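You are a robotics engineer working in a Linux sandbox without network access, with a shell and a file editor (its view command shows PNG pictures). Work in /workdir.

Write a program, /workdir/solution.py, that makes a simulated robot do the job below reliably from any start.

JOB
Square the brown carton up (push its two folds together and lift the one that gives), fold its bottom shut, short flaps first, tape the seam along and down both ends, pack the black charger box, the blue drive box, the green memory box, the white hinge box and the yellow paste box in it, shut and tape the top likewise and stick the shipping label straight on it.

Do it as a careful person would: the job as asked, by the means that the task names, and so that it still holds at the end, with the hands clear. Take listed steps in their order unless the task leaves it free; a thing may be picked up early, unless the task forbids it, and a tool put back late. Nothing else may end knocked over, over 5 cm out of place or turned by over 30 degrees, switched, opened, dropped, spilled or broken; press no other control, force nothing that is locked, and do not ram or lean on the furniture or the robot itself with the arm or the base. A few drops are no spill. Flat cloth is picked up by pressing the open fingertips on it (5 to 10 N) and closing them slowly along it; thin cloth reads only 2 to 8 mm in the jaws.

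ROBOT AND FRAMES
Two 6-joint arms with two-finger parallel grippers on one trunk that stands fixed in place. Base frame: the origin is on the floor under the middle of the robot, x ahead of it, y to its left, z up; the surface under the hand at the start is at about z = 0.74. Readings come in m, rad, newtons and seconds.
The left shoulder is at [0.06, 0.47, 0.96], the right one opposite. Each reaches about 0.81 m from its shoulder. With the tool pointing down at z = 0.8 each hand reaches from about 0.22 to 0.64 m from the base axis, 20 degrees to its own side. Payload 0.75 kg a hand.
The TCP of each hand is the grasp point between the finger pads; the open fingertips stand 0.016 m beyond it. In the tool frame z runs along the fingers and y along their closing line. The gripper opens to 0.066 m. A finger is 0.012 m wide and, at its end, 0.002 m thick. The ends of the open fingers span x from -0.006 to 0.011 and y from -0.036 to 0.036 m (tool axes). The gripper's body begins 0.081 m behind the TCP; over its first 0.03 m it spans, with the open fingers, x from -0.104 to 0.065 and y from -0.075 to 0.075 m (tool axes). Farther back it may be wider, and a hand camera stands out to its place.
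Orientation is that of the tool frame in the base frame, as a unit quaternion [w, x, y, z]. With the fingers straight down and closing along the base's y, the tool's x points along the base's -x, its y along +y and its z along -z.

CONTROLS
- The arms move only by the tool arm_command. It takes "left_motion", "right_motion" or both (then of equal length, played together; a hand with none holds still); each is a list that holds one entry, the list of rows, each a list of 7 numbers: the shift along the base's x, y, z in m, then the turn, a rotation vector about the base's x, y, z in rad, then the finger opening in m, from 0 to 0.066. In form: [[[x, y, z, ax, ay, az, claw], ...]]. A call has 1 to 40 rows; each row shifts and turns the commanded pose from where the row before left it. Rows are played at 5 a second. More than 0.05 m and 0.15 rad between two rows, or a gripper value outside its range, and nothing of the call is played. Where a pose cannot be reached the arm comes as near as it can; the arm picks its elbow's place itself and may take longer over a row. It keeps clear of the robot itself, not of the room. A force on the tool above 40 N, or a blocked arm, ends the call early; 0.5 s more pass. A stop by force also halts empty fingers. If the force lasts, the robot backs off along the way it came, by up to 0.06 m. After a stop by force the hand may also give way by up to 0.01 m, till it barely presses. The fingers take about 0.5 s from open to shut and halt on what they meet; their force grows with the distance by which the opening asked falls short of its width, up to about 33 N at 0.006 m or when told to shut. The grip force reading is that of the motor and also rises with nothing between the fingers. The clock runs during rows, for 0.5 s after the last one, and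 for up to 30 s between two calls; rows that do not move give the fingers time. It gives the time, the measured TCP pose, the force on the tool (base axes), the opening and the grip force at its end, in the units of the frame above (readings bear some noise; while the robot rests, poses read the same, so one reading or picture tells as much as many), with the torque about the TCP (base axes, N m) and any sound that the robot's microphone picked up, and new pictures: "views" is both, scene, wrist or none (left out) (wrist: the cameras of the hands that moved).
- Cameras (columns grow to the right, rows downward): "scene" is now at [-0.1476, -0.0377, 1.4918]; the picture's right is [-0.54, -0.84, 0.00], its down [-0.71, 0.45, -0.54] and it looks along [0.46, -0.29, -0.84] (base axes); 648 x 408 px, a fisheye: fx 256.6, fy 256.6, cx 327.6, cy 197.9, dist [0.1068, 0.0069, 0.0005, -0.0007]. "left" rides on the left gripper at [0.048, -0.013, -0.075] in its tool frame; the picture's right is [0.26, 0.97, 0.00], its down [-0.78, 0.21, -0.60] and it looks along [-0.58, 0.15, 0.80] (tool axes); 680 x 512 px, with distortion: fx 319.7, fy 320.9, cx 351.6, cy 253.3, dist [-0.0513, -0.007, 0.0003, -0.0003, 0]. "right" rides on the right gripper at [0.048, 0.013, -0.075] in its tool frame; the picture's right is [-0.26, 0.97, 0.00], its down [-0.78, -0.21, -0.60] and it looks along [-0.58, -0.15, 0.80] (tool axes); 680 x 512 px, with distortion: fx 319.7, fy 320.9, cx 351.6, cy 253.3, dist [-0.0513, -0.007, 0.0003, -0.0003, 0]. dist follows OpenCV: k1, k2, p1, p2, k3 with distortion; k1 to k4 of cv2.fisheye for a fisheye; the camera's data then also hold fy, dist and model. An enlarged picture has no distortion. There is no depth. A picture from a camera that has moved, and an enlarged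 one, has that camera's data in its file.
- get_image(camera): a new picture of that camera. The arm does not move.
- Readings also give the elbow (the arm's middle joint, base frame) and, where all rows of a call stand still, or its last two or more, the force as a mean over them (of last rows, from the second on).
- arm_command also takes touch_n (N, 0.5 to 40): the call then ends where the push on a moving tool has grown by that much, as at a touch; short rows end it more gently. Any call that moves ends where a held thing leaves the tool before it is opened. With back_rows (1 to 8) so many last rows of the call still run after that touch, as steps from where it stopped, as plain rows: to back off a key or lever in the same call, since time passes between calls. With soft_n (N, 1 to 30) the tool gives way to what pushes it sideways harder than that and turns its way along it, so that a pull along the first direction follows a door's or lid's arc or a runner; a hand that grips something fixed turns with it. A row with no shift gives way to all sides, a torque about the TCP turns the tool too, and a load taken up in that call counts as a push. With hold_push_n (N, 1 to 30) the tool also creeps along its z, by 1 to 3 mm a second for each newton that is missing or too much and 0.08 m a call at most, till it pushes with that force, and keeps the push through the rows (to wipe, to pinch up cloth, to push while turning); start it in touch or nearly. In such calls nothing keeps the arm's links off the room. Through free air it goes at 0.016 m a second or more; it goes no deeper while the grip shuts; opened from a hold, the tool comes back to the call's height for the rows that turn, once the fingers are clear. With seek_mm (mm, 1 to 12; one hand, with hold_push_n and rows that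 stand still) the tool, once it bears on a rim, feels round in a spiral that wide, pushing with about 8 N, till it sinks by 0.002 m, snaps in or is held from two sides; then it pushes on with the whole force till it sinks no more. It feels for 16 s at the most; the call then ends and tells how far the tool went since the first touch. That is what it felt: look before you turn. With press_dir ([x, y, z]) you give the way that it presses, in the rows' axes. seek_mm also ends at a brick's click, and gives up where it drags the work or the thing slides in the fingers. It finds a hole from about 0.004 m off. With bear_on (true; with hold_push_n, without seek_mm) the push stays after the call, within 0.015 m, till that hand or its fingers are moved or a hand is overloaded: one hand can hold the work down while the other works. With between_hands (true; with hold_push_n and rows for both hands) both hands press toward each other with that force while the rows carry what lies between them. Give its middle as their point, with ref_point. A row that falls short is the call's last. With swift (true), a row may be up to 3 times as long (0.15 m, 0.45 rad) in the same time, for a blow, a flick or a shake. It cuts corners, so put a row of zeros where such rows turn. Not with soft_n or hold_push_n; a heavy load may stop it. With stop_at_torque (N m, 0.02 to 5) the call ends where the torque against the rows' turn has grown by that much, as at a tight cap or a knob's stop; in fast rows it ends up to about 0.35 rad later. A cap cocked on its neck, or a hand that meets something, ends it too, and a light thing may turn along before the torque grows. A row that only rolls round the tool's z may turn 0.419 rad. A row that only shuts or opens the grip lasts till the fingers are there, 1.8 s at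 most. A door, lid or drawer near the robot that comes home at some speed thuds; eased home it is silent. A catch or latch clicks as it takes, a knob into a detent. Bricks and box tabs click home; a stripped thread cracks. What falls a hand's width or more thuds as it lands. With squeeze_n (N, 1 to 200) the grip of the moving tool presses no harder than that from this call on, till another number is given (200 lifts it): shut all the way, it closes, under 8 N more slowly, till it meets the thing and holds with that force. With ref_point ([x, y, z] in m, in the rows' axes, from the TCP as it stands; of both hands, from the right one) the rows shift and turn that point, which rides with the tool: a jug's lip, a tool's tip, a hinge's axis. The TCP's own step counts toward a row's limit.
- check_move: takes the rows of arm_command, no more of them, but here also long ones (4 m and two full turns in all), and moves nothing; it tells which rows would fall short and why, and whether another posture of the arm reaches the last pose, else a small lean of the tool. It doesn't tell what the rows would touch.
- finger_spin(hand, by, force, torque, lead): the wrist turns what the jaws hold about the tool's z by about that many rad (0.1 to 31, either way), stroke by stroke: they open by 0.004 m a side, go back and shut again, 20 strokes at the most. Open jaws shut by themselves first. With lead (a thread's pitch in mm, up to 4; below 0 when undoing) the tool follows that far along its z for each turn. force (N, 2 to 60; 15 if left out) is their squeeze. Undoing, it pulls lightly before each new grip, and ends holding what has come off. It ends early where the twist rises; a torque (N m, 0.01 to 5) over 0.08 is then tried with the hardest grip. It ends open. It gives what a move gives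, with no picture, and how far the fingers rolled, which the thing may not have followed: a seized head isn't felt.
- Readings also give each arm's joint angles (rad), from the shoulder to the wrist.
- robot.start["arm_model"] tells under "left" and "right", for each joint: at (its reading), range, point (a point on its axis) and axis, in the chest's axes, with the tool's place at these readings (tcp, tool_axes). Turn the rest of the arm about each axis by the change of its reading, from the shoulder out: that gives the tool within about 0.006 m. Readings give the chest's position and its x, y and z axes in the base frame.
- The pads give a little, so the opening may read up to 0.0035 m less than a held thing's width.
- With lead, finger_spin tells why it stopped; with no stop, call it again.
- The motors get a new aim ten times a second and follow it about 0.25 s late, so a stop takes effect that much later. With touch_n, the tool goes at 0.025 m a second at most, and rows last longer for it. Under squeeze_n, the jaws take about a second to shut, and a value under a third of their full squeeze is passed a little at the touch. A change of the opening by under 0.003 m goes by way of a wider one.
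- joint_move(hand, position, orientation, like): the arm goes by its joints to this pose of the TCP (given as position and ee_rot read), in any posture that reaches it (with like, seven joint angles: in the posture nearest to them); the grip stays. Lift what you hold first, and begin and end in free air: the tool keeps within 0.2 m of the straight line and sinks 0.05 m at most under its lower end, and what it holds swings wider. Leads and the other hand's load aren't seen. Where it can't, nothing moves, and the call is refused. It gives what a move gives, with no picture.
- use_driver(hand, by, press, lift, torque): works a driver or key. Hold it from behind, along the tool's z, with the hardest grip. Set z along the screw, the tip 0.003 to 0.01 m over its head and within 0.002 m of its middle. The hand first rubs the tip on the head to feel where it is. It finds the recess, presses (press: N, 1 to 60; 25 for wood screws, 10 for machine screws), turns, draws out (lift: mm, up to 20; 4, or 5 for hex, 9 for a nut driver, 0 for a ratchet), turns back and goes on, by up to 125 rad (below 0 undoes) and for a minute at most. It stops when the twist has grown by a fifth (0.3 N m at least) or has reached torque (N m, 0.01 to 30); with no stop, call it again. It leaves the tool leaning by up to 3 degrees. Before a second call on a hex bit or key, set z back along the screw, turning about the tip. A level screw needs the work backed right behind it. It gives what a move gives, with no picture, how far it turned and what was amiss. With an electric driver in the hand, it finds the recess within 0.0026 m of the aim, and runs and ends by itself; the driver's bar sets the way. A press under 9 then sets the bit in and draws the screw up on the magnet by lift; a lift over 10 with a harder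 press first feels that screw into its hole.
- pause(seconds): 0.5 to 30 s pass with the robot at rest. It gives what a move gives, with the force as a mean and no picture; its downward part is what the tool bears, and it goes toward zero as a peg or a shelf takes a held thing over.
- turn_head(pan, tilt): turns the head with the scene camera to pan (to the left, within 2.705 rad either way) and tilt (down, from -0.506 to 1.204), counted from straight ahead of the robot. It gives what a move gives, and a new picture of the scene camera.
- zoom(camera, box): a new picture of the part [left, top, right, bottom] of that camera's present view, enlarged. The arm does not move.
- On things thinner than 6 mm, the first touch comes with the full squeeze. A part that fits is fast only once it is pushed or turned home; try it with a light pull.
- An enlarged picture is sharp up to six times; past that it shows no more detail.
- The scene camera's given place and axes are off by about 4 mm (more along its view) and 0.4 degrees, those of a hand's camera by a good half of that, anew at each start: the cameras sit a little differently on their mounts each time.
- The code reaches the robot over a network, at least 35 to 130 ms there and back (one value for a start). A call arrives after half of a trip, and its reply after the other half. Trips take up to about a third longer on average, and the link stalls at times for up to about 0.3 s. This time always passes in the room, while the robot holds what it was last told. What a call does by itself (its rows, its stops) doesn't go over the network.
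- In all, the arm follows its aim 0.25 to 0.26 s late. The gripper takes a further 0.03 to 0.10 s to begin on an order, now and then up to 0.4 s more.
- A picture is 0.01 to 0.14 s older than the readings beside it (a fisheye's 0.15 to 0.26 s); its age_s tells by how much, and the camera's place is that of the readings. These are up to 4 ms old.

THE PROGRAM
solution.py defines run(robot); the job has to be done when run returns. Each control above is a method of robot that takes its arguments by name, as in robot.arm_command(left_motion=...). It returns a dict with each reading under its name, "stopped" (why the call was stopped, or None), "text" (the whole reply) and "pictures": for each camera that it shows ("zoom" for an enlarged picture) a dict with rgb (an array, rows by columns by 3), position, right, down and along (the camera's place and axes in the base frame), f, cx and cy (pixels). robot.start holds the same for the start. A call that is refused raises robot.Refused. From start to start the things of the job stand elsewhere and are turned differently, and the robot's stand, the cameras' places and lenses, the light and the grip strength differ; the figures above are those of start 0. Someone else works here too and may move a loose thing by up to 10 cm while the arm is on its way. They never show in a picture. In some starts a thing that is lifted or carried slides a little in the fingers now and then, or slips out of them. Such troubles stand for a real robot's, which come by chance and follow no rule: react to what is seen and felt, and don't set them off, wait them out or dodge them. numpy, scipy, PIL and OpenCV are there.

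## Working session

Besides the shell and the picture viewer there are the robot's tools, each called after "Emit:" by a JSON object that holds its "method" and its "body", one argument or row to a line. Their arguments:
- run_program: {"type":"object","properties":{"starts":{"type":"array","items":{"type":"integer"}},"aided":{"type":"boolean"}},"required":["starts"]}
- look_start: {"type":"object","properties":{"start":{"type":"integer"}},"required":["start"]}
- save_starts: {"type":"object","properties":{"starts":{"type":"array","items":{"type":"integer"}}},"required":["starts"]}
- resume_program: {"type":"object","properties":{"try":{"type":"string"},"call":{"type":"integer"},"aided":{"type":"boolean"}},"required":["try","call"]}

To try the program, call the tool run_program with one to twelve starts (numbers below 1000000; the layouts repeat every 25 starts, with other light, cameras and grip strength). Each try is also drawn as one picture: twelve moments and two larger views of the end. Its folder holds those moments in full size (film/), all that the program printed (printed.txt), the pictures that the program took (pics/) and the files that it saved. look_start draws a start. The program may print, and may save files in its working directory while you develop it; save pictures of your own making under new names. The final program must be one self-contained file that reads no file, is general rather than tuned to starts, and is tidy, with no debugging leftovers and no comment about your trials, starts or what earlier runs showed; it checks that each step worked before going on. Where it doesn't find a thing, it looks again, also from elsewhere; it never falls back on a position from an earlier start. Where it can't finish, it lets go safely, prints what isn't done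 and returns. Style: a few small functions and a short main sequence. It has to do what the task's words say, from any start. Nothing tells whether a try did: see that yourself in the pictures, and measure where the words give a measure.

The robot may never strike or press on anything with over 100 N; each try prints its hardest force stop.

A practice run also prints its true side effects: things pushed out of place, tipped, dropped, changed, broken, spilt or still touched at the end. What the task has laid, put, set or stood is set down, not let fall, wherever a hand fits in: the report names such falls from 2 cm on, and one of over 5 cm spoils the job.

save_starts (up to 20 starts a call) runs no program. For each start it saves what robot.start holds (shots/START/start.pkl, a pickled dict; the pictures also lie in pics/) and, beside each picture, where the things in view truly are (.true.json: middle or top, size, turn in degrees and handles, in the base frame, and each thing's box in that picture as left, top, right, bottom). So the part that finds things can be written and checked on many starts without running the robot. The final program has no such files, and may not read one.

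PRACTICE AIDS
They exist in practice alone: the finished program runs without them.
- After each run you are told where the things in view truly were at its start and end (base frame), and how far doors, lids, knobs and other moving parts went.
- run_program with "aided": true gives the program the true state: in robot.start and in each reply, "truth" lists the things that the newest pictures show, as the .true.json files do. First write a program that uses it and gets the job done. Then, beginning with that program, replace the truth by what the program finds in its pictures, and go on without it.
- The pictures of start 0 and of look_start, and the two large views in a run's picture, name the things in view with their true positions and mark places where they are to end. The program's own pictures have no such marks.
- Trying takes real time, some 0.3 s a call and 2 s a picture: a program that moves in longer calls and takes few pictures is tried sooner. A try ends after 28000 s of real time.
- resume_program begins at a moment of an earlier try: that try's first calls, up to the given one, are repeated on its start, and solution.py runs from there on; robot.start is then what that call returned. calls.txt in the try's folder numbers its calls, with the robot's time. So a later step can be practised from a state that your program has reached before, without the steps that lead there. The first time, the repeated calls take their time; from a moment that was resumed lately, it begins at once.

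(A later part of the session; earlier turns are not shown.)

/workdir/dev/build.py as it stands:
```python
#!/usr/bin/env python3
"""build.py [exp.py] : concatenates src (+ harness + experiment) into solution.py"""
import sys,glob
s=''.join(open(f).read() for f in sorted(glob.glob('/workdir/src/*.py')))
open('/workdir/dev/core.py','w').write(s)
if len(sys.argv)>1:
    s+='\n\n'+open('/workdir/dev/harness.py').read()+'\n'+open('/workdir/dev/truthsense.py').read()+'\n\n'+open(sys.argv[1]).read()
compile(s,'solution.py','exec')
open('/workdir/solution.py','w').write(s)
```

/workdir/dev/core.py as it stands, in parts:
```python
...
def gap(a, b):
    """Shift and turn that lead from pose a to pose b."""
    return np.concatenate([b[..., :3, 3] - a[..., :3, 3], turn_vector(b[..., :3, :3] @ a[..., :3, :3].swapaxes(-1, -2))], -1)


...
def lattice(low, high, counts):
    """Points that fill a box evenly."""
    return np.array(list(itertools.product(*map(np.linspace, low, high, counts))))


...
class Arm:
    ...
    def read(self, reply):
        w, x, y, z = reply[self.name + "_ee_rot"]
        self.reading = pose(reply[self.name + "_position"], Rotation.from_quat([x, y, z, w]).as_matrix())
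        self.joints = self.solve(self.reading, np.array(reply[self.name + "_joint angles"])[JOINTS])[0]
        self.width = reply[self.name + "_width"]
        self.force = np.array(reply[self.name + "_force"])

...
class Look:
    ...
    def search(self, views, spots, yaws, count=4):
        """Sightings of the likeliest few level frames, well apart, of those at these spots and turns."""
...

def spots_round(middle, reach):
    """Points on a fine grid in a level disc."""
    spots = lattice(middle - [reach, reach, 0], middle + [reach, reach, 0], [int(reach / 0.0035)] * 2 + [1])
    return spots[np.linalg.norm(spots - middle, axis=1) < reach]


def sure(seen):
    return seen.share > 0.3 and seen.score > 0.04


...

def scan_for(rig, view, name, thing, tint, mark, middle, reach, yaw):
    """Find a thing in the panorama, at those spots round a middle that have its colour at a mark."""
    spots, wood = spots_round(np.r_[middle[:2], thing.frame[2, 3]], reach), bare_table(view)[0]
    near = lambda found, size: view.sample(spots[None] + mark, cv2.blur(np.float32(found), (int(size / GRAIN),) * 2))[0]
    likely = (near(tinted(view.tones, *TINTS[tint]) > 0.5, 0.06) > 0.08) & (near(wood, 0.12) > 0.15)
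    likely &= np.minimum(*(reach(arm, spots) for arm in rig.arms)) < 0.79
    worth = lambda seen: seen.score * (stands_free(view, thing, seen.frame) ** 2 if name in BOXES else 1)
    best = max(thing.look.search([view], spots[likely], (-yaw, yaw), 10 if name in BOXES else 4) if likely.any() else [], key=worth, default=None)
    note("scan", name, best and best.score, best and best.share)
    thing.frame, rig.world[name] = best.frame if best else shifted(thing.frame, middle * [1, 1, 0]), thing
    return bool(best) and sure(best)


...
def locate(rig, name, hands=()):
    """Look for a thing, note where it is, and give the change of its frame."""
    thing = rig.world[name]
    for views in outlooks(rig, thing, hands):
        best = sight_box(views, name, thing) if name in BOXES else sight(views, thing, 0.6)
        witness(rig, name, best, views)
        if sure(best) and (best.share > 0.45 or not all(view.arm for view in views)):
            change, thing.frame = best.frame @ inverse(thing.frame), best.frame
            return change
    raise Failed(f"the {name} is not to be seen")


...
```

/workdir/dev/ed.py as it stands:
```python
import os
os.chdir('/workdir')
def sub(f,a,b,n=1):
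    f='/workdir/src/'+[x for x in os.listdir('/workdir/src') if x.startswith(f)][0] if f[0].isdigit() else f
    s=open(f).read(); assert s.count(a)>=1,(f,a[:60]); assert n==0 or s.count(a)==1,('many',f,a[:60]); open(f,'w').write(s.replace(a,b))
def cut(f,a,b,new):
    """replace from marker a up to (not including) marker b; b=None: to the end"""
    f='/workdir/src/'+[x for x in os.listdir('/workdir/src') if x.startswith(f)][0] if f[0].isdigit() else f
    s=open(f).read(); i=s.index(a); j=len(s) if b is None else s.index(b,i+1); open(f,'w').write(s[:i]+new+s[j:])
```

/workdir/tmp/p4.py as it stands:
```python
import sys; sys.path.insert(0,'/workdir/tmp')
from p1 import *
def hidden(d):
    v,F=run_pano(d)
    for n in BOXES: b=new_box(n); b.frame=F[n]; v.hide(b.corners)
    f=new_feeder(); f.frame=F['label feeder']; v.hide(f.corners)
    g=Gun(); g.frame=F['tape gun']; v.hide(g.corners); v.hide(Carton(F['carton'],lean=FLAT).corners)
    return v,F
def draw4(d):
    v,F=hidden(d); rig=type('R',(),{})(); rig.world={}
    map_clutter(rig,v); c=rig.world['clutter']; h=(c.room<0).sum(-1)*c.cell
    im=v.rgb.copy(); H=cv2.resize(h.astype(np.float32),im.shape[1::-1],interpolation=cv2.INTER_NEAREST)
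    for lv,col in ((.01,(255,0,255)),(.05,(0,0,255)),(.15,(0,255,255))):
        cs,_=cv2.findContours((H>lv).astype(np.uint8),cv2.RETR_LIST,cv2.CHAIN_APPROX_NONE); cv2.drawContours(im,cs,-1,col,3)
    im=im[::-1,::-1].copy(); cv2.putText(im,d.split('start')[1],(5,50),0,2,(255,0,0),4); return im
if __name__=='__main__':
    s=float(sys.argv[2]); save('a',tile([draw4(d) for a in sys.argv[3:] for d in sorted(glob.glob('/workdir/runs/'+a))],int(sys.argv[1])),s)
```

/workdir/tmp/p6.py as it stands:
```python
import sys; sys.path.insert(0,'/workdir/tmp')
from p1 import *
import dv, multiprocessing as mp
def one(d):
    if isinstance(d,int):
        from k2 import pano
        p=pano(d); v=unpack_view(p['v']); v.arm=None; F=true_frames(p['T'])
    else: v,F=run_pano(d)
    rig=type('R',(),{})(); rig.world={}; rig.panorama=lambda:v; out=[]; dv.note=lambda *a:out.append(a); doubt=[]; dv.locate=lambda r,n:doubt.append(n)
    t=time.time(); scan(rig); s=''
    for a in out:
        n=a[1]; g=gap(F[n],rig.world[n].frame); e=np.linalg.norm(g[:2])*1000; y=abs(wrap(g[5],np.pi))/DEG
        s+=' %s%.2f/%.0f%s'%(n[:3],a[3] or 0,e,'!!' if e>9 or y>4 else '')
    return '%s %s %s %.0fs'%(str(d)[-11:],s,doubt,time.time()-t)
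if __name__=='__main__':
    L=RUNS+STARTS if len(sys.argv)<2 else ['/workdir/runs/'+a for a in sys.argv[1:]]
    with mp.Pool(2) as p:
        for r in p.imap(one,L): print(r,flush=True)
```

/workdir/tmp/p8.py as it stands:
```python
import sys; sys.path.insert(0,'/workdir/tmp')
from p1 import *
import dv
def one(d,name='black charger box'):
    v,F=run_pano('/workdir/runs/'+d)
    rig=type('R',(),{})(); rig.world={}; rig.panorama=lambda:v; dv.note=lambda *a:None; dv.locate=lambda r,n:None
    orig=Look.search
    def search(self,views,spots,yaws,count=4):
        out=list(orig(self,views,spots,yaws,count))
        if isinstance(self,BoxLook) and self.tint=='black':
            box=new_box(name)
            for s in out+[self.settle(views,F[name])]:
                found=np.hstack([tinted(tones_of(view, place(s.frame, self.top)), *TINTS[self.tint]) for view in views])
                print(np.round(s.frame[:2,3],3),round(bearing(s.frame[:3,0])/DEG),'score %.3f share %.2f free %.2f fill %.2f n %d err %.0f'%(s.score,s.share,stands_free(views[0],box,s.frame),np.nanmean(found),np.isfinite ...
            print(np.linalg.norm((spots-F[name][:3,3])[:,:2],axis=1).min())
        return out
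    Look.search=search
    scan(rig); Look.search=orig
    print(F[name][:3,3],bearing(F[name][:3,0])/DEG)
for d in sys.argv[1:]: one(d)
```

View /workdir/tmp/a.png

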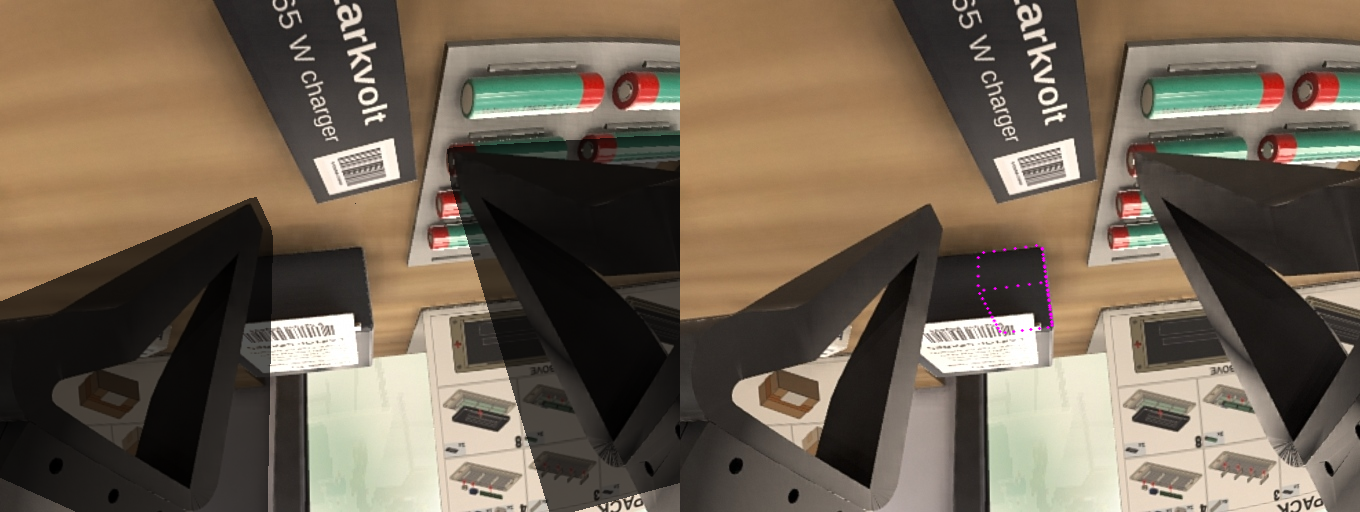

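```bash
cd /workdir && python3 - <<'E'
import sys; sys.path.insert(0,'dev')
from ed import *
sub('50','''        if sure(best) and (best.share > 0.45 or not all(view.arm for view in views)):
''','''        as_expected = best.share > 0.45 and np.linalg.norm(gap(thing.frame, best.frame)[:2]) < 0.012
        if sure(best) and (as_expected or not all(view.arm for view in views)):
''')
E
python3 dev/build.py; (OMP_NUM_THREADS=1 timeout 570 python3 tmp/p6.py $(cd runs; ls -d 07[013]_start*) > tmp/p6.out 2>&1; cat tmp/p6.out)
```

```text
multiprocessing.pool.RemoteTraceback: 
"""
Traceback (most recent call last):
  File "/workdir/tmp/p6.py", line 10, in one
    t=time.time(); scan(rig); s=''
                   ~~~~^^^^^
  File "core", line 1158, in scan
  File "core", line 1130, in scan_for
AttributeError: 'R' object has no attribute 'arms'
"""

The above exception was the direct cause of the following exception:

Traceback (most recent call last):
  File "/workdir/tmp/p6.py", line 18, in <module>
    for r in p.imap(one,L): print(r,flush=True)
             ~~~~~~^^^^^^^
AttributeError: 'R' object has no attribute 'arms'
```

```bash
cd /workdir && cat src/20_robot*
```

```text
# ---------------------------------------------------------------- arms and cameras

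JOINTS = [0, 1, 3, 4, 5, 6]
UPPER_ARM, FOREARM, HAND = np.array([0.0595, 0, 0.3]), 0.3, 0.2
LINK_MASSES = (0.8, 0.6, 0.9)
# Spread of an arm's errors: joint offsets, sag of shoulder and elbow, its mount, two links' lengths, the camera's seat.
ARM_ERRORS = np.r_[np.array([1, 0.5, 0.5, 3, 3, 3, 0.08, 0.08, 0.25]) * DEG, 0.01, 0.003, 0.003, 0.25 * DEG, 0.25 * DEG,
                   0.0007, 0.0007, [0.0025] * 3, [0.25 * DEG] * 3]
AS_READ = 0 * ARM_ERRORS
HEAD_ERRORS = np.r_[0.003, 0.003, 0.005, [0.35 * DEG] * 3]
# How far a joint gives per N m, and how far friction holds it back, idle and per N m.
GIVE = np.array([14.5, 3.0, 2.7, 11.0, 8.0, 25.0]) / 1000
DRAG = np.array([[4.2, 2.0, 5.8, 1.8, 1.2, 4.5], [0.0, 1.5, 0.6, 0.0, 0.0, 0.0]]) / 1000
# Points on the gripper's rail, its two cameras, its motor and one finger, in the tool frame.
GRIPPER = np.vstack([lattice([-0.033, -0.077, -0.098], [0.028, 0.077, -0.078], (3, 7, 2)),
                     lattice([0.042, -0.024, -0.094], [0.063, 0.024, -0.074], (2, 3, 2)),
                     [[x, y, z] for y in (-0.027, 0, 0.027) for x, z in
                      ((-0.108, -0.097), (-0.117, -0.119), (-0.075, -0.139), (-0.07, -0.112), (-0.042, -0.132))],
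                     lattice([-0.028, -0.03, -0.19], [0.028, 0.03, -0.135], (2, 3, 3))])
FINGER = np.vstack([lattice([-w, 0, z], [w, t, z], (2, 2, 1)) for w, t, z in
                    ((0.006, 0.002, TIP), (0.011, 0.007, 0), (0.017, 0.013, -0.02), (0.022, 0.017, -0.034), (0.027, 0.021, -0.048),
                     (0.03, 0.024, -0.063))])

FINGER_SHADE = np.vstack([FINGER[:-4] + [0.004, -0.002, 0.001], FINGER[:-4] * 1.2, block([0, 0.013, -0.062], [0.032, 0.017, 0])])
GRAIN = 0.0015
TABLE_GRID = np.stack(np.meshgrid(np.arange(0.19, 0.95, GRAIN), np.arange(-0.85, 0.75, GRAIN), TABLE, indexing="ij"), -1)[:, :, 0]

Aim = collections.namedtuple("Aim", "pose opening push", defaults=(None, None, None))
Sweep = collections.namedtuple("Sweep", "score points")


class Plan(collections.namedtuple("Plan", "score arm choice run postures opening")):
    """A run of one arm; its score is 1 with ample room and below 0 if it cannot be done."""

    @property
    def points(self):
        return np.vstack(self.arm.outline(self.postures, self.opening))


class Arm:
    """One arm's kinematics, its calibration and what it was last told."""

    def __init__(self, name, start):
        model = start["arm_model"][name]
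        self.name = name
        self.side = 1 if name == "left" else -1
        self.limits = np.array(model["range"])[JOINTS].T
        self.shoulder = np.array(model["point"][1]) + start["chest position"]
        self.errors = AS_READ
        self.read(start)
        self.seat = inverse(self.reading) @ View(start["pictures"][name]).told
        self.carry()
        self.opening, self.push = OPEN, np.zeros(3)
        self.command, self.goal, self.plan, self.trend = self.reading, self.pose, self.joints, np.zeros(6)

    def read(self, reply):
        w, x, y, z = reply[self.name + "_ee_rot"]
        self.reading = pose(reply[self.name + "_position"], Rotation.from_quat([x, y, z, w]).as_matrix())
        self.joints = self.solve(self.reading, np.array(reply[self.name + "_joint angles"])[JOINTS])[0]
        self.width = reply[self.name + "_width"]
        self.force = np.array(reply[self.name + "_force"])

    def carry(self, points=np.zeros((0, 3)), up=0 * Z, weight=0.0, middle=0 * Z, contact=TIP * Z):
        """Note what the hand holds, in the tool frame: its outline, its upper side, its weight and where it bears on the work."""
        self.carried, self.up, self.load, self.contact = points, up, (weight, middle), contact

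    @property
    def holds(self):
        """Whether the fingers are held apart by a load."""
        return len(self.carried) > 0 and self.width > self.opening + 0.003

    def build(self, errors):
        """The shoulder's frame, the upper arm and the forearm's length."""
        return pose(self.shoulder + errors[9:12], turn([*errors[12:14], 0])), UPPER_ARM + errors[14] * Z, FOREARM + errors[15]

    def chain(self, joints, errors=AS_READ):
        """Tool pose, and each joint's point and axis, at these angles."""
        roll = -self.side * Z
        own_axes = np.array([roll, Y, Y, roll, Y, roll])
        turns = turn(own_axes * joints[..., None])
        mount, upper_arm, forearm = self.build(errors)
        rotation, point, points, axes = mount[:3, :3], mount[:3, 3] + 0 * joints[..., :3], [], []
        for k, link in enumerate((0 * Z, upper_arm, forearm * Z, 0 * Z, 0 * Z, HAND * Z)):
            rotation = rotation @ turns[..., k, :, :]
            points.append(point)
            axes.append(rotation @ own_axes[k])
            point = point + rotation @ link
        return pose(point, rotation), np.stack(points, -2), np.stack(axes, -2)

    def solve(self, target, near, errors=AS_READ):
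        """The joint angles for a tool pose that are nearest to the given ones, and how much reach is to spare."""
        mount, upper_arm, forearm = self.build(errors)
        target = inverse(mount) @ target
        wrist = place(target, -HAND * Z)
        reach, swing = np.linalg.norm(wrist, axis=-1), bearing(wrist)
        upper, offset = np.linalg.norm(upper_arm), np.arctan2(upper_arm[0], upper_arm[2])
        bend = np.arccos(np.clip((reach ** 2 - upper ** 2 - forearm ** 2) / (2 * upper * forearm), -1, 1))
        lean = np.arccos(wrist[..., 2] / reach) - np.arctan2(forearm * np.sin(bend), upper + forearm * np.cos(bend))
        rest = turn(-Y * (lean + bend)[..., None]) @ turn(-Z * swing[..., None]) @ target[..., :3, :3]
        joints = np.stack([-self.side * swing, lean - offset, bend + offset, -self.side * bearing(rest[..., 2]),
                           np.arccos(np.clip(rest[..., 2, 2], -1, 1)),
                           -self.side * np.arctan2(rest[..., 2, 1], -rest[..., 2, 0])], -1)
        one, other = wrap(joints - near), wrap(flipped(joints) - near)
        return near + np.where((one ** 2 - other ** 2).sum(-1, keepdims=True) < 0, one, other), upper + forearm - reach

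    def weight(self, joints):
        """The torque of the arm's own weight on each joint."""
        tool, points, axes = self.chain(joints)
        centres = [points[..., 1:3, :].mean(-2), points[..., 2:4, :].mean(-2), place(tool, -0.11 * Z)]
        return sum(-9.81 * mass * np.cross(axes, centre[..., None, :] - points)[..., 2] * (np.arange(6) <= last)
                   for mass, centre, last in zip(LINK_MASSES, centres, (1, 2, 5)))

    def twist(self, joints, errors):
        """How far each joint truly stands from its reading."""
        sag = (self.weight(joints) - [0, 6, 3, 0, 0, 0]) * [0, errors[6], errors[7], 0, 0, 0]
        return errors[:6] + sag + joints * [0, errors[8], 0, 0, 0, 0]

    def true_pose(self, joints, errors=None):
        errors = self.errors if errors is None else errors
        return self.chain(joints + self.twist(joints, errors), errors)[0]

    @property
    def pose(self):
        return self.true_pose(self.joints)

    def faces(self, point):
        """Whether the hand's camera is near a point and turned to it."""
        local = place(inverse(self.pose @ self.seat), point)
        return np.linalg.norm(local) < min(0.45, local[2] / np.cos(42 * DEG))

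    def camera_pose(self, view, errors):
        return self.true_pose(view.joints, errors) @ view.seat @ pose(errors[16:19], turn(errors[19:]))

    def posture(self, target, near):
        """The joint readings with which the tool truly is at the target, and how much reach is to spare."""
        actual, spare = self.solve(target, near + self.errors[:6], self.errors)
        return actual - self.twist(actual - self.errors[:6], self.errors), spare

    def follow(self, runs, onward):
        """The postures along runs of poses, for each way to begin them, and each one's least margin in rad."""
        first = wrap(self.posture(runs[:, 0], self.plan)[0])
        postures, margin = [first[None] if onward else np.array([first, wrap(flipped(first))])], np.inf
        for targets in runs.swapaxes(0, 1):
            joints, spare = self.posture(targets, postures[-1])
            inside = np.minimum(joints - self.limits[0], self.limits[1] - joints).min(-1)
            steady = 0.8 - np.abs(joints - postures[-1]).max(-1)
            bent = joints[..., 4] * np.sign(postures[0][..., 4]) - 0.1
            margin = np.minimum(margin, np.min([inside, 15 * spare - 0.05 + 0 * inside, steady, bent], axis=0))
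            postures.append(joints)
        return np.stack(postures[1:], -2), margin

    def outline(self, joints, opening):
        """Points along the links, on the gripper's body, and on the fingers and their load."""
        tool, points, _ = self.chain(joints + self.errors[:6], self.errors)
        links = np.concatenate([np.linspace(points[..., 1, :], points[..., 2, :], 6, axis=-2)[..., 2:, :],
                                np.linspace(points[..., 2, :], points[..., 3, :], 9, axis=-2)[..., 1:, :]], -2)
        finger = FINGER + opening / 2 * Y
        ends = place(tool, np.vstack([finger, finger * [1, -1, 1], self.carried]))
        return links.reshape(-1, 3), place(tool, GRIPPER).reshape(-1, 3), ends.reshape(-1, 3)

    def shades(self):
        """Sets of points that span what the fingers, their load, the gripper's body and the links hide."""
        links, body, _ = self.outline(self.joints, self.width)
        fingers = [place(self.pose, (FINGER_SHADE + self.width / 2 * Y) * [1, side, 1]) for side in (1, -1)]
        return fingers + [place(self.pose, np.vstack([self.carried, TIP * Z])), body] + [block(link, 0.035) for link in links]

    def row(self, aim):
        """The next row toward an aim, allowing for calibration, sag, friction and the wanted push."""
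        joints, _ = self.posture(aim.pose, self.plan)
        self.trend = np.clip(self.trend + (joints - self.plan) / 0.002, -1, 1)
        tool, points, axes = self.chain(joints)
        torque = self.weight(joints)
        for force, point in ((-self.load[0] * Z, self.load[1]), (-aim.push, self.contact)):
            torque += (axes * np.cross(place(tool, point) - points, force)).sum(1)
        lead = self.trend * (DRAG[0] + DRAG[1] * np.abs(torque)) - GIVE * torque
        step = gap(self.command, self.chain(joints + lead)[0])
        step /= max(1, np.linalg.norm(step[:3]) / 0.049, np.linalg.norm(step[3:]) / 0.148)
        self.command, self.plan = nudged(self.command, step), joints
        self.goal, self.opening, self.push = aim
        return np.r_[step, np.clip(aim.opening, 0, OPEN)].tolist()


def flipped(joints):
    """The other posture of the wrist that gives the same tool pose."""
    return joints * [1, 1, 1, 1, -1, 1] + [0, 0, 0, np.pi, 0, np.pi]


def as_aim(target):
    return target if isinstance(target, Aim) else Aim(target)


def densified(runs):
    """Runs of poses with so many put between that no step is long."""
    steps = gap(runs[:, :-1], runs[:, 1:])
    lengths = np.maximum(np.linalg.norm(steps[..., :3], axis=-1) / 0.04, np.linalg.norm(steps[..., 3:], axis=-1) / 0.2)
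    between = [nudged(runs[:, k], steps[:, k] * share) for k, length in enumerate(lengths.max(0))
               for share in np.linspace(0, 1, int(length) + 2)[1:]]
    return np.stack([runs[:, 0]] + between, 1)


def thinned(aims, begin):
    """Those of a path's aims that lie about a row apart."""
    kept = []
    for aim, following in zip(aims, aims[1:]):
        step = gap(kept[-1].pose if kept else begin, following.pose)
        if np.linalg.norm(step[:3]) > 0.048 or np.linalg.norm(step[3:]) > 0.144:
            kept.append(aim)
    return kept + aims[-1:]


def displaced(plan, change):
    """The plan with its run moved along with the thing that it works on."""
    return plan._replace(run=[aim._replace(pose=change @ aim.pose) for aim in plan.run])


def sound(plans, enough=0.12):
    return all(plan.score > enough for plan in plans)


def best_option(options, plans_for, patience=150):
    """The option whose worst plan is best, after that plan's score. The longer the search, the less is enough."""
    best, effort = (0, None), 0
    for option in options:
        worst = np.inf
        for plan in plans_for(option):
            worst, effort = min(worst, plan.score), effort + isinstance(plan, Plan)
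            if worst <= best[0]:
                break
        best = max(best, (worst, option), key=lambda entry: entry[0])
        if best[0] > 0.3 * (1 - effort / patience):
            break
    return best


class Rig:
    """The robot, moved and read in true coordinates, and the solids that it knows of."""

    def __init__(self, robot):
        self.robot = robot
        self.left, self.right = (Arm(name, robot.start) for name in HANDS)
        self.arms = (self.left, self.right)
        self.head_errors = np.zeros(6)
        self.balance = collections.defaultdict(float)
        self.heard = ""
        self.world = {"table": Solid(pose([0.6, 0, TABLE - 0.05]), [0.5, 1.5, 0.05]),
                      "trunk": Solid(pose([-0.1, 0, 0.6]), [0.275, 0.65, 0.24]),
                      "mast": Solid(pose([-0.25, 0, 1.2]), [0.12, 0.12, 0.5])}

    def other(self, arm):
        return self.right if arm is self.left else self.left

    def call(self, control, **arguments):
        try:
            reply = getattr(self.robot, control)(**arguments)
        except self.robot.Refused as refusal:
            raise Failed(f"the robot refused a call ({refusal})") from None
        self.heard += "".join(line for line in reply["text"].splitlines() if line.startswith("heard"))
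        if "left_position" in reply:
            for arm in self.arms:
                arm.read(reply)
        return reply

    def move(self, paths, speed=0.2, spin=0.6, rest=1, gently=False, **options):
        """Play {arm: [pose or Aim, ...]} together; gently, each stage ends at a creep."""
        tracks = {arm: [Aim(arm.goal, arm.opening, arm.push)] for arm in paths}
        for stage in zip(*paths.values()):
            begins = [track[-1] for track in tracks.values()]
            ends = [Aim(*(old if new is None else new for old, new in zip(begin, as_aim(end)))) for begin, end in zip(begins, stage)]
            gaps = [gap(begin.pose, end.pose) for begin, end in zip(begins, ends)]
            seconds = max(max(np.linalg.norm(g[:3]) / speed, np.linalg.norm(g[3:]) / spin,
                              np.linalg.norm(end.push - begin.push) / 15) for g, begin, end in zip(gaps, begins, ends))
            count = max(1, int(np.ceil(5 * seconds - 0.05)))
            shares = np.arange(1, count + 1) / count
            if gently:
                creep = 1 - np.array([0.01, 0.006, 0.0035, 0.0015, 0]) / max(0.012, *(np.linalg.norm(g[:3]) for g in gaps))
                shares = np.r_[shares[shares < creep[0]], creep]
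            for track, begin, end, g in zip(tracks.values(), begins, ends, gaps):
                track += [Aim(nudged(begin.pose, g * s), *(a + (b - a) * s for a, b in zip(begin[1:], end[1:]))) for s in shares]
        tracks = {arm: track[1:] + track[-1:] * rest for arm, track in tracks.items()}
        total = len(next(iter(tracks.values())))
        for part in np.array_split(np.arange(total), -(-total // 40)):
            motions = {arm.name + "_motion": [[arm.row(track[k]) for k in part]] for arm, track in tracks.items()}
            self.check(self.call("arm_command", **motions, **options), paths)

    def check(self, reply, arms):
        """Go on only if a move ran to its end."""
        reason = reply["stopped"] or "out of reach" * ("out of reach" in reply["text"])
        if reason:
            for arm in arms:
                self.sync(arm)
            raise (Slipped if "left the tool" in reason else Failed)(f"a move was cut short ({reason})")

    def hop(self, arm, joints):
        """Send the arm to a posture by its joints; the robot's commanded pose is then the one kept here."""
        arm.command, arm.plan, arm.trend = arm.chain(joints)[0], joints, np.zeros(6)
        arm.row(Aim(arm.true_pose(joints), arm.opening, np.zeros(3)))
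        x, y, z, w = Rotation.from_matrix(arm.command[:3, :3]).as_quat()
        return self.call("joint_move", hand=arm.name, position=arm.command[:3, 3].tolist(), orientation=[w, x, y, z],
                         like=np.insert(joints, 2, 0).tolist())

    def sync(self, arm):
        """Tell the arm to stay where it is."""
        self.hop(arm, arm.joints)

    def grip(self, arm, opening, squeeze=200):
        self.move({arm: [Aim(opening=opening)]}, rest=3 if squeeze > 40 else 7, squeeze_n=squeeze)

    @contextlib.contextmanager
    def supposing(self, changes):
        """Plan for a while as if these solids were in the world; None takes one out."""
        kept = self.world
        self.world = {name: solid for name, solid in {**kept, **changes}.items() if solid}
        try:
            yield
        finally:
            self.world = kept

    def room(self, points, ignore=()):
        """How far each point is from the nearest solid."""
        return np.min([solid.distance(points) for name, solid in self.world.items() if name not in ignore], axis=0)

    def sweep(self, points):
        """How much room the carton has where it takes up these points."""
        points = np.reshape(points, (-1, 3))
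        return Sweep(self.room(points, ("table", "carton")).min() / 0.03, points)

    def clearance(self, arm, postures, opening, touch=(), beside=None):
        """How far the arm keeps from the other arm and from all solids, but for those that its fingers may touch."""
        other = self.other(arm)
        links, body, ends = arm.outline(postures, opening)
        theirs = other.outline(*((beside.postures, beside.opening) if beside else (other.plan, other.opening)))
        gaps = [self.room(links).min() - 0.04, self.room(body).min(), self.room(ends, touch).min()]
        for points, radius in ((theirs[0], 0.045), (np.vstack(theirs[1:]), 0.008)):
            tree = spatial.cKDTree(points)
            gaps += [tree.query(mine, distance_upper_bound=0.14)[0].min() - radius - own
                     for mine, own in ((links, 0.04), (np.vstack([body, ends]), 0))]
        return min(gaps)

    def plan(self, arm, make, opening, touch=(), beside=None, onward=False, **choices):
        """Of the runs that make gives for all choices, each listed best first, the one with the most to spare."""
        ranks = list(itertools.product(*(range(len(values)) for values in choices.values())))
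        picks = [{name: values[k] for (name, values), k in zip(choices.items(), rank)} for rank in ranks]
        runs = [[as_aim(target) for target in make(**pick)] for pick in picks]
        poses = np.array([[arm.goal] * onward + [aim.pose for aim in run if aim.pose is not None] for run in runs])
        postures, margins = arm.follow(densified(poses), onward)
        cost = 0.05 * np.array([sum(rank) for rank in ranks]) + 0.04 * np.abs(postures[:, :, 0] - arm.plan).max(-1)
        merit = lambda spare, cost: np.where(spare < 0, spare - cost / 100, np.minimum(spare, 1) / (1 + cost))
        hopes, best = merit(margins / 0.25, cost), Plan(-np.inf, *[None] * 5)
        for wrist, k in zip(*np.unravel_index(np.argsort(-hopes, axis=None), hopes.shape)):
            if hopes[wrist, k] <= best.score or hopes[wrist, k] < 0 and best.arm:
                break
            spare = min(margins[wrist, k] / 0.25, self.clearance(arm, postures[wrist, k], opening, touch, beside) / 0.025)
            if merit(spare, cost[wrist, k]) > best.score:
                best = Plan(float(merit(spare, cost[wrist, k])), arm, picks[k], runs[k], postures[wrist, k], opening)
        note("plan", make.__qualname__, arm.name, best.score, best.choice)
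        return best

    def find_way(self, arm, goal, opening):
        """Postures that lead to the goal clear of everything, by way of one or two others if need be, and overturn no load."""
        chance, best = np.random.default_rng(0), (-np.inf, None)
        clear = lambda postures: self.clearance(arm, np.array(postures), max(opening, arm.opening))
        upright = lambda postures: (arm.true_pose(np.array(postures))[:, 2, :3] @ arm.up).min()
        wanted, lowest = min(0.025, clear([arm.plan, goal]) - 0.003), min(0.65, upright([arm.plan, goal])) - 0.15
        for trial in range(400):
            shares = np.sort(chance.random(0 if trial == 0 else 1 + trial % 2))
            spread = min(1, 0.15 + trial / 100) * np.array([0.5, 0.4, 0.4, 0.6, 0.5, 0.5])
            stops = [np.clip(arm.plan + (goal - arm.plan) * share + spread * (chance.normal(size=6) - [0, 1, 0, 0, 0, 0]),
                             arm.limits[0] + 0.1, arm.limits[1] - 0.1) for share in shares]
            if stops and (upright(stops) < lowest or clear(stops) < 0.03):
                continue
            way = np.vstack([np.linspace(a, b, 2 + int(np.abs(b - a).max() / 0.08))[1:]
                             for a, b in zip([arm.plan] + stops, stops + [goal])])
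            best = max(best, (clear(way) - 0.05 * max(0, lowest - upright(way)), way), key=lambda entry: entry[0])
            if best[0] >= wanted:
                break
        note("way", arm.name, trial, best[0], wanted)
        if best[0] < wanted - 0.015:
            raise Failed(f"the {arm.name} arm finds no clear way")
        return best[1]

    def travel(self, arm, goal, opening):
        """Bring the arm through free air to a posture; rows of poses cannot take it through a straight wrist."""
        way = self.find_way(arm, goal, opening)
        straight = np.abs(way[:, 4]) < 0.2
        straight[1:] |= straight[:-1]
        straight[0] = False
        for part in np.split(np.arange(len(way)), np.flatnonzero(np.diff(straight)) + 1):
            if straight[part[0]]:
                for joints in way[part[::-6][::-1]]:
                    self.check(self.hop(arm, joints), [arm])
            else:
                aims = [Aim(target, opening) for target in arm.true_pose(way[part])]
                self.move({arm: thinned(aims, arm.goal)}, speed=0.24, spin=0.72, rest=2)

    def enter(self, *plans):
        """Bring the arms to where their plans begin."""
        for plan in plans:
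            if plan.score < 0:
                raise Failed(f"the {plan.arm.name} arm cannot get at its work")
        for plan in plans:
            opening = plan.arm.opening if len(plan.arm.carried) else plan.opening
            if np.abs(plan.postures[0] - plan.arm.plan).max() > 0.002 or opening != plan.arm.opening:
                self.travel(plan.arm, plan.postures[0], opening)

    def play(self, plans, part, **options):
        """Play a slice of the plans' runs together."""
        self.move({plan.arm: plan.run[part] for plan in plans}, **options)

    def look(self, arm):
        """A picture of a hand's camera, at its true pose."""
        view = View(self.call("get_image", camera=arm.name)["pictures"][arm.name])
        view.arm, view.joints, view.seat = arm, arm.joints, inverse(arm.reading) @ view.told
        view.pose, view.balance = arm.camera_pose(view, arm.errors), self.balance[arm.name]
        view.blind = arm.shades()[:3] + [points for points in self.other(arm).shades() if view.shows(points, -300).all()]
        return view

    def turn_head(self, pan, tilt):
        self.overview = View(self.call("turn_head", pan=pan, tilt=tilt)["pictures"]["scene"])
        return self.overview

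    def survey(self, points):
        """An enlarged picture of the head's camera that holds these points, at its true pose."""
        pixels = self.overview.pixels(points).reshape(-1, 2)
        middle, half = (pixels.max(0) + pixels.min(0)) / 2, np.ptp(pixels, axis=0).max() / 2
        size = np.array(self.overview.rgb.shape[1::-1])
        box = np.r_[np.maximum(middle - half, 0), np.minimum(middle + half, size)]
        view = View(self.call("zoom", camera="scene", box=[int(v) for v in box])["pictures"]["zoom"])
        view.arm = None
        view.pose, view.balance = view.told @ pose(self.head_errors[:3], turn(self.head_errors[3:])), self.balance["head"]
        view.blind = [block([0.14, 0, 0.82], [0.034, 0.61, 0.016])] + self.left.shades() + self.right.shades()
        return view

    def panorama(self):
        """The whole table as the head would see it if it looked straight down."""
        tiles = [self.survey(block([x, y, TABLE], [0.19, 0.21, 0])) for x in (0.76, 0.4) for y in (-0.65, 0.55, -0.25, 0.15)]
        eye, focal = tiles[0].eye, (tiles[0].eye[2] - TABLE) / GRAIN
        view = View(dict(rgb=np.zeros(TABLE_GRID.shape, np.uint8), f=focal, position=eye, right=Y, down=X, along=-Z,
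                         **dict(zip(("cy", "cx"), (eye - TABLE_GRID[0, 0]) / GRAIN))))
        for tile in tiles:
            shown = tile.shows(TABLE_GRID)
            view.rgb[shown] = tile.sample(TABLE_GRID)[shown]
        view.arm, view.balance, view.blind = None, tile.balance, tile.blind
        return view
```

```bash
cd /workdir && sed -i "s/rig=type('R',(),{})(); rig.world={};/rig=type('R',(),{})(); rig.arms=[type('A',(),dict(shoulder=np.array([.06,s*.47,.96]))) for s in (1,-1)]; rig.world={};/" tmp/p6.py tmp/p8.py tmp/p4.py; (OMP_NUM_THREADS=1 timeout 570 python3 tmp/p6.py $(cd runs; ls -d 07[013]_start*) > tmp/p6.out 2>&1; cat tmp/p6.out); cat tmp/t9.py
```

```text
multiprocessing.pool.RemoteTraceback: 
"""
Traceback (most recent call last):
  File "/workdir/tmp/p6.py", line 10, in one
    t=time.time(); scan(rig); s=''
                   ~~~~^^^^^
  File "core", line 1158, in scan
  File "core", line 1130, in scan_for
  File "core", line 1130, in <genexpr>
TypeError: 'float' object is not callable
"""

The above exception was the direct cause of the following exception:

Traceback (most recent call last):
  File "/workdir/tmp/p6.py", line 18, in <module>
    for r in p.imap(one,L): print(r,flush=True)
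             ~~~~~~^^^^^^^
TypeError: 'float' object is not callable
import sys; sys.path.insert(0,'/workdir/dev')
import sim
from sim import *
sim.WHY=False
def grip(self,arm,opening,**k):
    self.move({arm:[Aim(opening=opening)]}); arm.width=opening+.006 if opening else .02
Rig.grip=grip
def rooms():
    r=' '.join('%.2f'%a[1] if a[0]=='room' else a[1][:3]+('!' if a[2] is None else '') if a[0]=='aside' else a[1] if a[0]=='route' else 'T(%s)'%a[1] if a[0]=='TROUBLE' else 'ROW'+a[3] for a in LOG if a[0] in('room','aside','TROUBLE','route','ROW')); LOG.clear(); return r
_ts=take_step
def ts(rig,name,plans,moved):
    LOG.append(('route',('d' if len(plans)==1 else 'c' if moved else 's')+plans[0].arm.name[0].upper())); _ts(rig,name,plans,moved)
sim.take_step=ts
for i in map(int,sys.argv[1:]):
    rig=layout(i); t=time.time(); out=[]
    try:
        for k,(what,step) in enumerate(steps()):
            pickle.dump(freeze(rig.world),open(f'/workdir/tmp/dry/w{i}_{k}.pkl','wb'))
            step(rig,rig.world['carton']); r=rooms()
            if r: out+=['%d:%s'%(k,r)]
    except Failed as e: out+=['%d:'%k,rooms(),'FAIL',str(e)]
    print(i,*out,'%.0fs robot %.0fs'%(time.time()-t,rig.t),flush=True)
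```

```bash
cd /workdir && python3 - <<'E'
import sys; sys.path.insert(0,'dev')
from ed import *
sub('50','def scan_for(rig, view, name, thing, tint, mark, middle, reach, yaw)','def scan_for(rig, view, name, thing, tint, mark, middle, radius, yaw)')
sub('50','thing.frame[2, 3]], reach), bare','thing.frame[2, 3]], radius), bare')
cut('50','def spots_round','def sure','''def spots_round(middle, radius):
    """Points on a fine grid in a level disc."""
    spots = lattice(middle - [radius, radius, 0], middle + [radius, radius, 0], [int(radius / 0.0035)] * 2 + [1])
    return spots[np.linalg.norm(spots - middle, axis=1) < radius]


''')
E
cat > dev/lint.py <<'E'
"""undefined globals, locals that shadow module names, unused module names"""
import sys,ast,symtable,builtins,re
src=open(sys.argv[1] if len(sys.argv)>1 else '/workdir/dev/core.py').read()
top=symtable.symtable(src,'x','exec'); G={s.get_name() for s in top.get_symbols() if s.is_assigned() or s.is_imported() or s.is_namespace()}
used=set(s.get_name() for s in top.get_symbols() if s.is_referenced())
def walk(t,path):
    for s in t.get_symbols():
        n=s.get_name()
        if s.is_global():
            used.add(n)
            if n not in G and not hasattr(builtins,n): print('undefined',n,'in',path)
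        elif t.get_type()=='function' and (s.is_assigned() or s.is_parameter()):
            if n in G and '-s' in sys.argv: print('shadow',n,'in',path)
            if not s.is_referenced() and not n.startswith(('_','.')) and not any(n in [x.get_name() for x in c.get_symbols()] for c in t.get_children()): print('unused local',n,'in',path)
    for c in t.get_children(): walk(c,path+'.'+c.get_name())
for c in top.get_children(): walk(c,c.get_name())
print('unused',sorted(G-used))
for c in ast.walk(ast.parse(src)):
    if isinstance(c,ast.ClassDef):
        for f in c.body:
            if isinstance(f,ast.FunctionDef) and not f.name.startswith('__') and not re.search(r'\.'+f.name+r'\b',src): print('unused method',c.name,f.name)
E
python3 dev/build.py; python3 dev/lint.py dev/core.py -s | grep -v "undefined \(note\|snap\|keep\|witness\|probe\|angles\|pack_view\)"
(OMP_NUM_THREADS=1 timeout 500 python3 tmp/p6.py $(cd runs; ls -d 07[013]_start*) > tmp/p6.out 2>&1; cat tmp/p6.out)
```

```text
shadow x in level
shadow y in level
shadow z in level
shadow z in aim
shadow x in aim
shadow middle in ring
shadow radius in ring
shadow count in ring
unused local begin in Solid.hides
unused local ends in Solid.hides
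shadow side in Solid.hides
unused local step in Solid.edges
shadow count in Solid.edges
unused local k in Solid.edges
shadow middle in Disc.__init__
shadow radius in Disc.__init__
unused local self in Disc.edges
unused local step in Disc.edges
shadow w in Arm.read
shadow x in Arm.read
shadow y in Arm.read
shadow z in Arm.read
shadow middle in Arm.carry
shadow roll in Arm.chain
shadow reach in Arm.solve
shadow side in Arm.shades
shadow aim in Arm.row
shadow steps in densified
shadow between in densified
shadow aim in thinned
unused local change in displaced
shadow aim in displaced
unused local rest in Rig.move
shadow count in Rig.move
unused local track in Rig.move
unused local part in Rig.move
shadow x in Rig.hop
shadow y in Rig.hop
shadow z in Rig.hop
shadow w in Rig.hop
unused local points in Rig.room
unused local ignore in Rig.room
shadow radius in Rig.clearance
unused local radius in Rig.clearance
unused local tree in Rig.clearance
shadow run in Rig.plan
shadow aim in Rig.plan
unused local spread in Rig.find_way
unused local part in Rig.play
shadow middle in Rig.survey
unused local self in Rig.panorama
shadow x in Rig.panorama
shadow y in Rig.panorama
shadow steps in joint_path
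unused local k in find_tracks.genexpr
unused local rig in camera_poses
unused local left in camera_poses
unused local right in camera_poses
unused local head in camera_poses
unused local joints in error_prior
shadow count in adjust_bundle
shadow x in calibrate
shadow y in calibrate
unused local step in Look.__init__
unused local wanted in Look.__init__
shadow reach in Look.evidence
shadow middle in Look.fit
shadow count in Look.fit
shadow steps in Look.fit
shadow steps in Look.fit.lambda
unused local width in Look.judge
shadow count in Look.search
unused local table in white_balance
unused local arm in white_balance
unused local self in Carton.hinges
shadow side in Carton.hinges
shadow middle in Gun.distance
shadow radius in Gun.distance
shadow middle in spots_round
shadow radius in spots_round
shadow count in bare_table
shadow middle in scan_for
shadow radius in scan_for
shadow middle in scan
shadow run in plan_lookout
shadow middle in outlooks
unused local share in find_folds
shadow roll in at_left_fold
shadow roll in at_right_fold
unused local frame in spots_near
shadow steps in spots_near
shadow x in spots_near
shadow y in spots_near
shadow run in plan_drag
unused local extra in plan_drag.run
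unused local swing in plan_drag.run
unused local push in plan_drag.run
shadow count in between
unused local across in plan_flat_slide
unused local grasp in plan_squaring.left_run
unused local grasp in plan_squaring.right_run
unused local hands in choose_squaring
unused local depth in feel_surface
shadow aim in raise_fold
unused local above in plan_clasp
unused local ease in plan_clasp
unused local skin in plan_clasp
shadow run in plan_clasp
shadow side in plan_clasp.clasp
unused local side in plan_clasp.clasp
unused local axes in plan_clasp.clasp
unused local spin in plan_clasp.pivot.lambda
unused local share in plan_clasp.pivot.lambda
shadow reach in on_flap
shadow run in plan_pair
shadow run in plan_short_flaps
shadow roll in plan_short_flaps.run
shadow run in plan_long_flaps
shadow count in free_places
shadow run in plan_pick
shadow run in plan_inside
unused local near_end in drags
unused local behind in drags
shadow steps in move_aside.last_steps
unused local rig in step_in_a_squeeze.room_left
shadow roll in plan_push.poses.at
shadow side in plan_push.poses.at
shadow y in gun_pose
shadow z in gun_pose
shadow run in plan_gun_grasp
unused local twist in plan_gun_grasp.lambda
shadow run in plan_gun_return
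unused local twist in plan_gun_return.run
unused local aside in plan_gun_return.run
shadow run in plan_over
shadow roll in plan_roller.aim_for
shadow run in plan_hold_shut
shadow run in plan_hold_down
shadow roll in plan_hold_down.run
shadow y in bare_places
shadow side in bare_places
shadow roll in label_grasp
shadow run in plan_peel
shadow roll in plan_peel.run
unused local grasp in plan_peel.run
shadow run in plan_lay
shadow run in plan_rub
unused local axes in plan_rub.run
shadow side in steps.shutting
unused ['optimize', 'run']
unused method View at_height
070_start10  car0.50/2 lab0.72/2 tap0.51/2 blu0.66/1 gre0.70/1 yel0.67/0 bla0.69/1 whi0.50/1 [] 13s
070_start12  car0.48/3 lab0.70/2 tap0.54/1 blu0.54/1 gre0.70/1 yel0.70/0 bla0.67/1 whi0.51/1 [] 14s
070_start14  car0.45/3 lab0.69/2 tap0.54/1 blu0.61/2 gre0.64/1 yel0.70/1 bla0.61/1 whi0.50/1 [] 15s
070_start18  car0.49/3 lab0.71/1 tap0.54/3 blu0.53/1 gre0.71/1 yel0.67/3 bla0.63/2 whi0.57/2 [] 14s
070_start19  car0.50/2 lab0.70/0 tap0.54/16!! blu0.47/1 gre0.67/1 yel0.68/0 bla0.68/1 whi0.65/1 [] 16s
/070_start2  car0.48/3 lab0.64/2 tap0.53/1 blu0.63/1 gre0.68/1 yel0.68/2 bla0.67/1 whi0.61/1 [] 15s
070_start20  car0.48/2 lab0.70/1 tap0.54/0 blu0.61/0 gre0.68/1 yel0.69/1 bla0.69/1 whi0.63/1 [] 16s
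070_start21  car0.47/3 lab0.70/2 tap0.51/4 blu0.65/1 gre0.67/2 yel0.69/2 bla0.65/1 whi0.66/2 [] 15s
070_start24  car0.46/3 lab0.63/3 tap0.54/4 blu0.60/2 gre0.65/2 yel0.70/2 bla0.51/2 whi0.58/2 [] 13s
/070_start3  car0.48/1 lab0.72/1 tap0.52/1 blu0.57/1 gre0.67/1 yel0.70/1 bla0.68/1 whi0.59/1 [] 14s
/070_start5  car0.47/4 lab0.64/2 tap0.49/3 blu0.59/1 gre0.64/2 yel0.70/3 bla0.63/1 whi0.55/3 [] 13s
/070_start6  car0.47/4 lab0.58/3 tap0.58/2 blu0.47/2 gre0.59/0 yel0.70/1 bla0.66/2 whi0.55/2 [] 13s
071_start30  car0.46/4 lab0.69/1 tap0.51/1 blu0.67/1 gre0.67/0 yel0.70/2 bla0.65/0 whi0.55/1 [] 12s
071_start32  car0.49/3 lab0.70/2 tap0.53/1 blu0.63/1 gre0.65/0 yel0.69/1 bla0.67/0 whi0.51/1 [] 15s
071_start33  car0.47/4 lab0.71/3 tap0.57/2 blu0.61/3 gre0.53/3 yel0.65/6 bla0.59/2 whi0.64/2 [] 13s
071_start36  car0.47/4 lab0.68/2 tap0.54/3 blu0.64/2 gre0.67/2 yel0.68/2 bla0.70/1 whi0.52/3 [] 14s
071_start37  car0.48/3 lab0.67/2 tap0.51/1 blu0.51/1 gre0.69/1 yel0.70/1 bla0.65/0 whi0.51/1 [] 12s
071_start39  car0.45/3 lab0.67/1 tap0.55/1 blu0.50/10!! gre0.61/0 yel0.69/1 bla0.61/1 whi0.50/1 [] 15s
071_start44  car0.49/4 lab0.71/3 tap0.58/17!! blu0.53/3 gre0.67/2 yel0.69/2 bla0.67/2 whi0.64/3 [] 13s
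071_start45  car0.47/2 lab0.60/1 tap0.50/3 blu0.54/1 gre0.68/1 yel0.69/2 bla0.68/2 whi0.63/0 [] 13s
071_start46  car0.47/5 lab0.66/4 tap0.49/5 blu0.56/4 gre0.67/4 yel0.68/3 bla0.64/3 whi0.65/4 [] 14s
071_start47  car0.48/4 lab0.61/2 tap0.53/2 blu0.47/2 gre0.65/1 yel0.67/2 bla0.68/1 whi0.53/2 [] 15s
071_start48  car0.44/4 lab0.70/2 tap0.49/2 blu0.54/10!! gre0.56/1 yel0.69/2 bla0.59/2 whi0.63/1 [] 15s
071_start49  car0.47/3 lab0.62/1 tap0.57/0 blu0.61/1 gre0.67/1 yel0.70/0 bla0.48/1 whi0.66/1 [] 16s
073_start51  car0.50/1 lab0.67/1 tap0.59/3 blu0.60/1 gre0.64/1 yel0.70/2 bla0.65/2 whi0.52/2 [] 15s
073_start56  car0.46/4 lab0.68/3 tap0.54/2 blu0.55/3 gre0.60/2 yel0.69/0 bla0.67/2 whi0.55/2 [] 17s
073_start58  car0.47/5 lab0.74/3 tap0.56/1 blu0.64/4 gre0.55/4 yel0.66/6 bla0.60/3 whi0.63/4 [] 16s
073_start59  car0.48/2 lab0.67/0 tap0.53/1 blu0.48/1 gre0.66/1 yel0.65/1 bla0.67/1 whi0.62/0 [] 15s
073_start61  car0.47/3 lab0.71/3 tap0.54/3 blu0.62/2 gre0.67/2 yel0.69/2 bla0.69/0 whi0.55/3 [] 14s
073_start63  car0.48/4 lab0.70/3 tap0.53/3 blu0.54/2 gre0.67/3 yel0.69/2 bla0.65/2 whi0.62/2 [] 14s
073_start64  car0.44/3 lab0.65/1 tap0.52/2 blu0.51/10!! gre0.60/1 yel0.69/2 bla0.59/2 whi0.50/1 [] 14s
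073_start66  car0.43/5 lab0.68/4 tap0.55/3 blu0.70/3 gre0.66/3 yel0.69/3 bla0.67/2 whi0.62/4 [] 12s
073_start69  car0.50/5 lab0.70/4 tap0.55/18!! blu0.56/4 gre0.68/3 yel0.69/3 bla0.68/2 whi0.65/4 [] 16s
073_start71  car0.48/3 lab0.69/3 tap0.49/1 blu0.63/2 gre0.67/1 yel0.68/1 bla0.66/1 whi0.65/2 [] 12s
073_start72  car0.47/4 lab0.60/1 tap0.48/2 blu0.49/2 gre0.65/1 yel0.67/3 bla0.67/1 whi0.55/2 [] 14s
073_start73  car0.44/3 lab0.72/1 tap0.50/1 blu0.56/9!! gre0.58/1 yel0.68/0 bla0.60/1 whi0.63/0 [] 13s
```

```bash
cd /workdir; (OMP_NUM_THREADS=1 timeout 560 python3 tmp/t9.py 8 9 22 > tmp/o1.txt 2>&1 & OMP_NUM_THREADS=1 timeout 560 python3 tmp/t9.py 14 1 24 > tmp/o2.txt 2>&1; wait); cat tmp/o1.txt tmp/o2.txt | cut -c1-600
```

```text
Traceback (most recent call last):
  File "/workdir/tmp/t9.py", line 19, in <module>
    step(rig,rig.world['carton']); r=rooms()
    ~~~~^^^^^^^^^^^^^^^^^^^^^^^^^
  File "core", line 1656, in fold_short_flaps
  File "/workdir/dev/sim.py", line 14, in _fake
    if sys._getframe(3).f_code.co_name=='take_gun' and a.opening==0: a.width=.02
       ~~~~~~~~~~~~~^^^
ValueError: call stack is not deep enough
Traceback (most recent call last):
  File "/workdir/tmp/t9.py", line 19, in <module>
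    step(rig,rig.world['carton']); r=rooms()
    ~~~~^^^^^^^^^^^^^^^^^^^^^^^^^
  File "core", line 1656, in fold_short_flaps
  File "/workdir/dev/sim.py", line 14, in _fake
    if sys._getframe(3).f_code.co_name=='take_gun' and a.opening==0: a.width=.02
       ~~~~~~~~~~~~~^^^
ValueError: call stack is not deep enough
```

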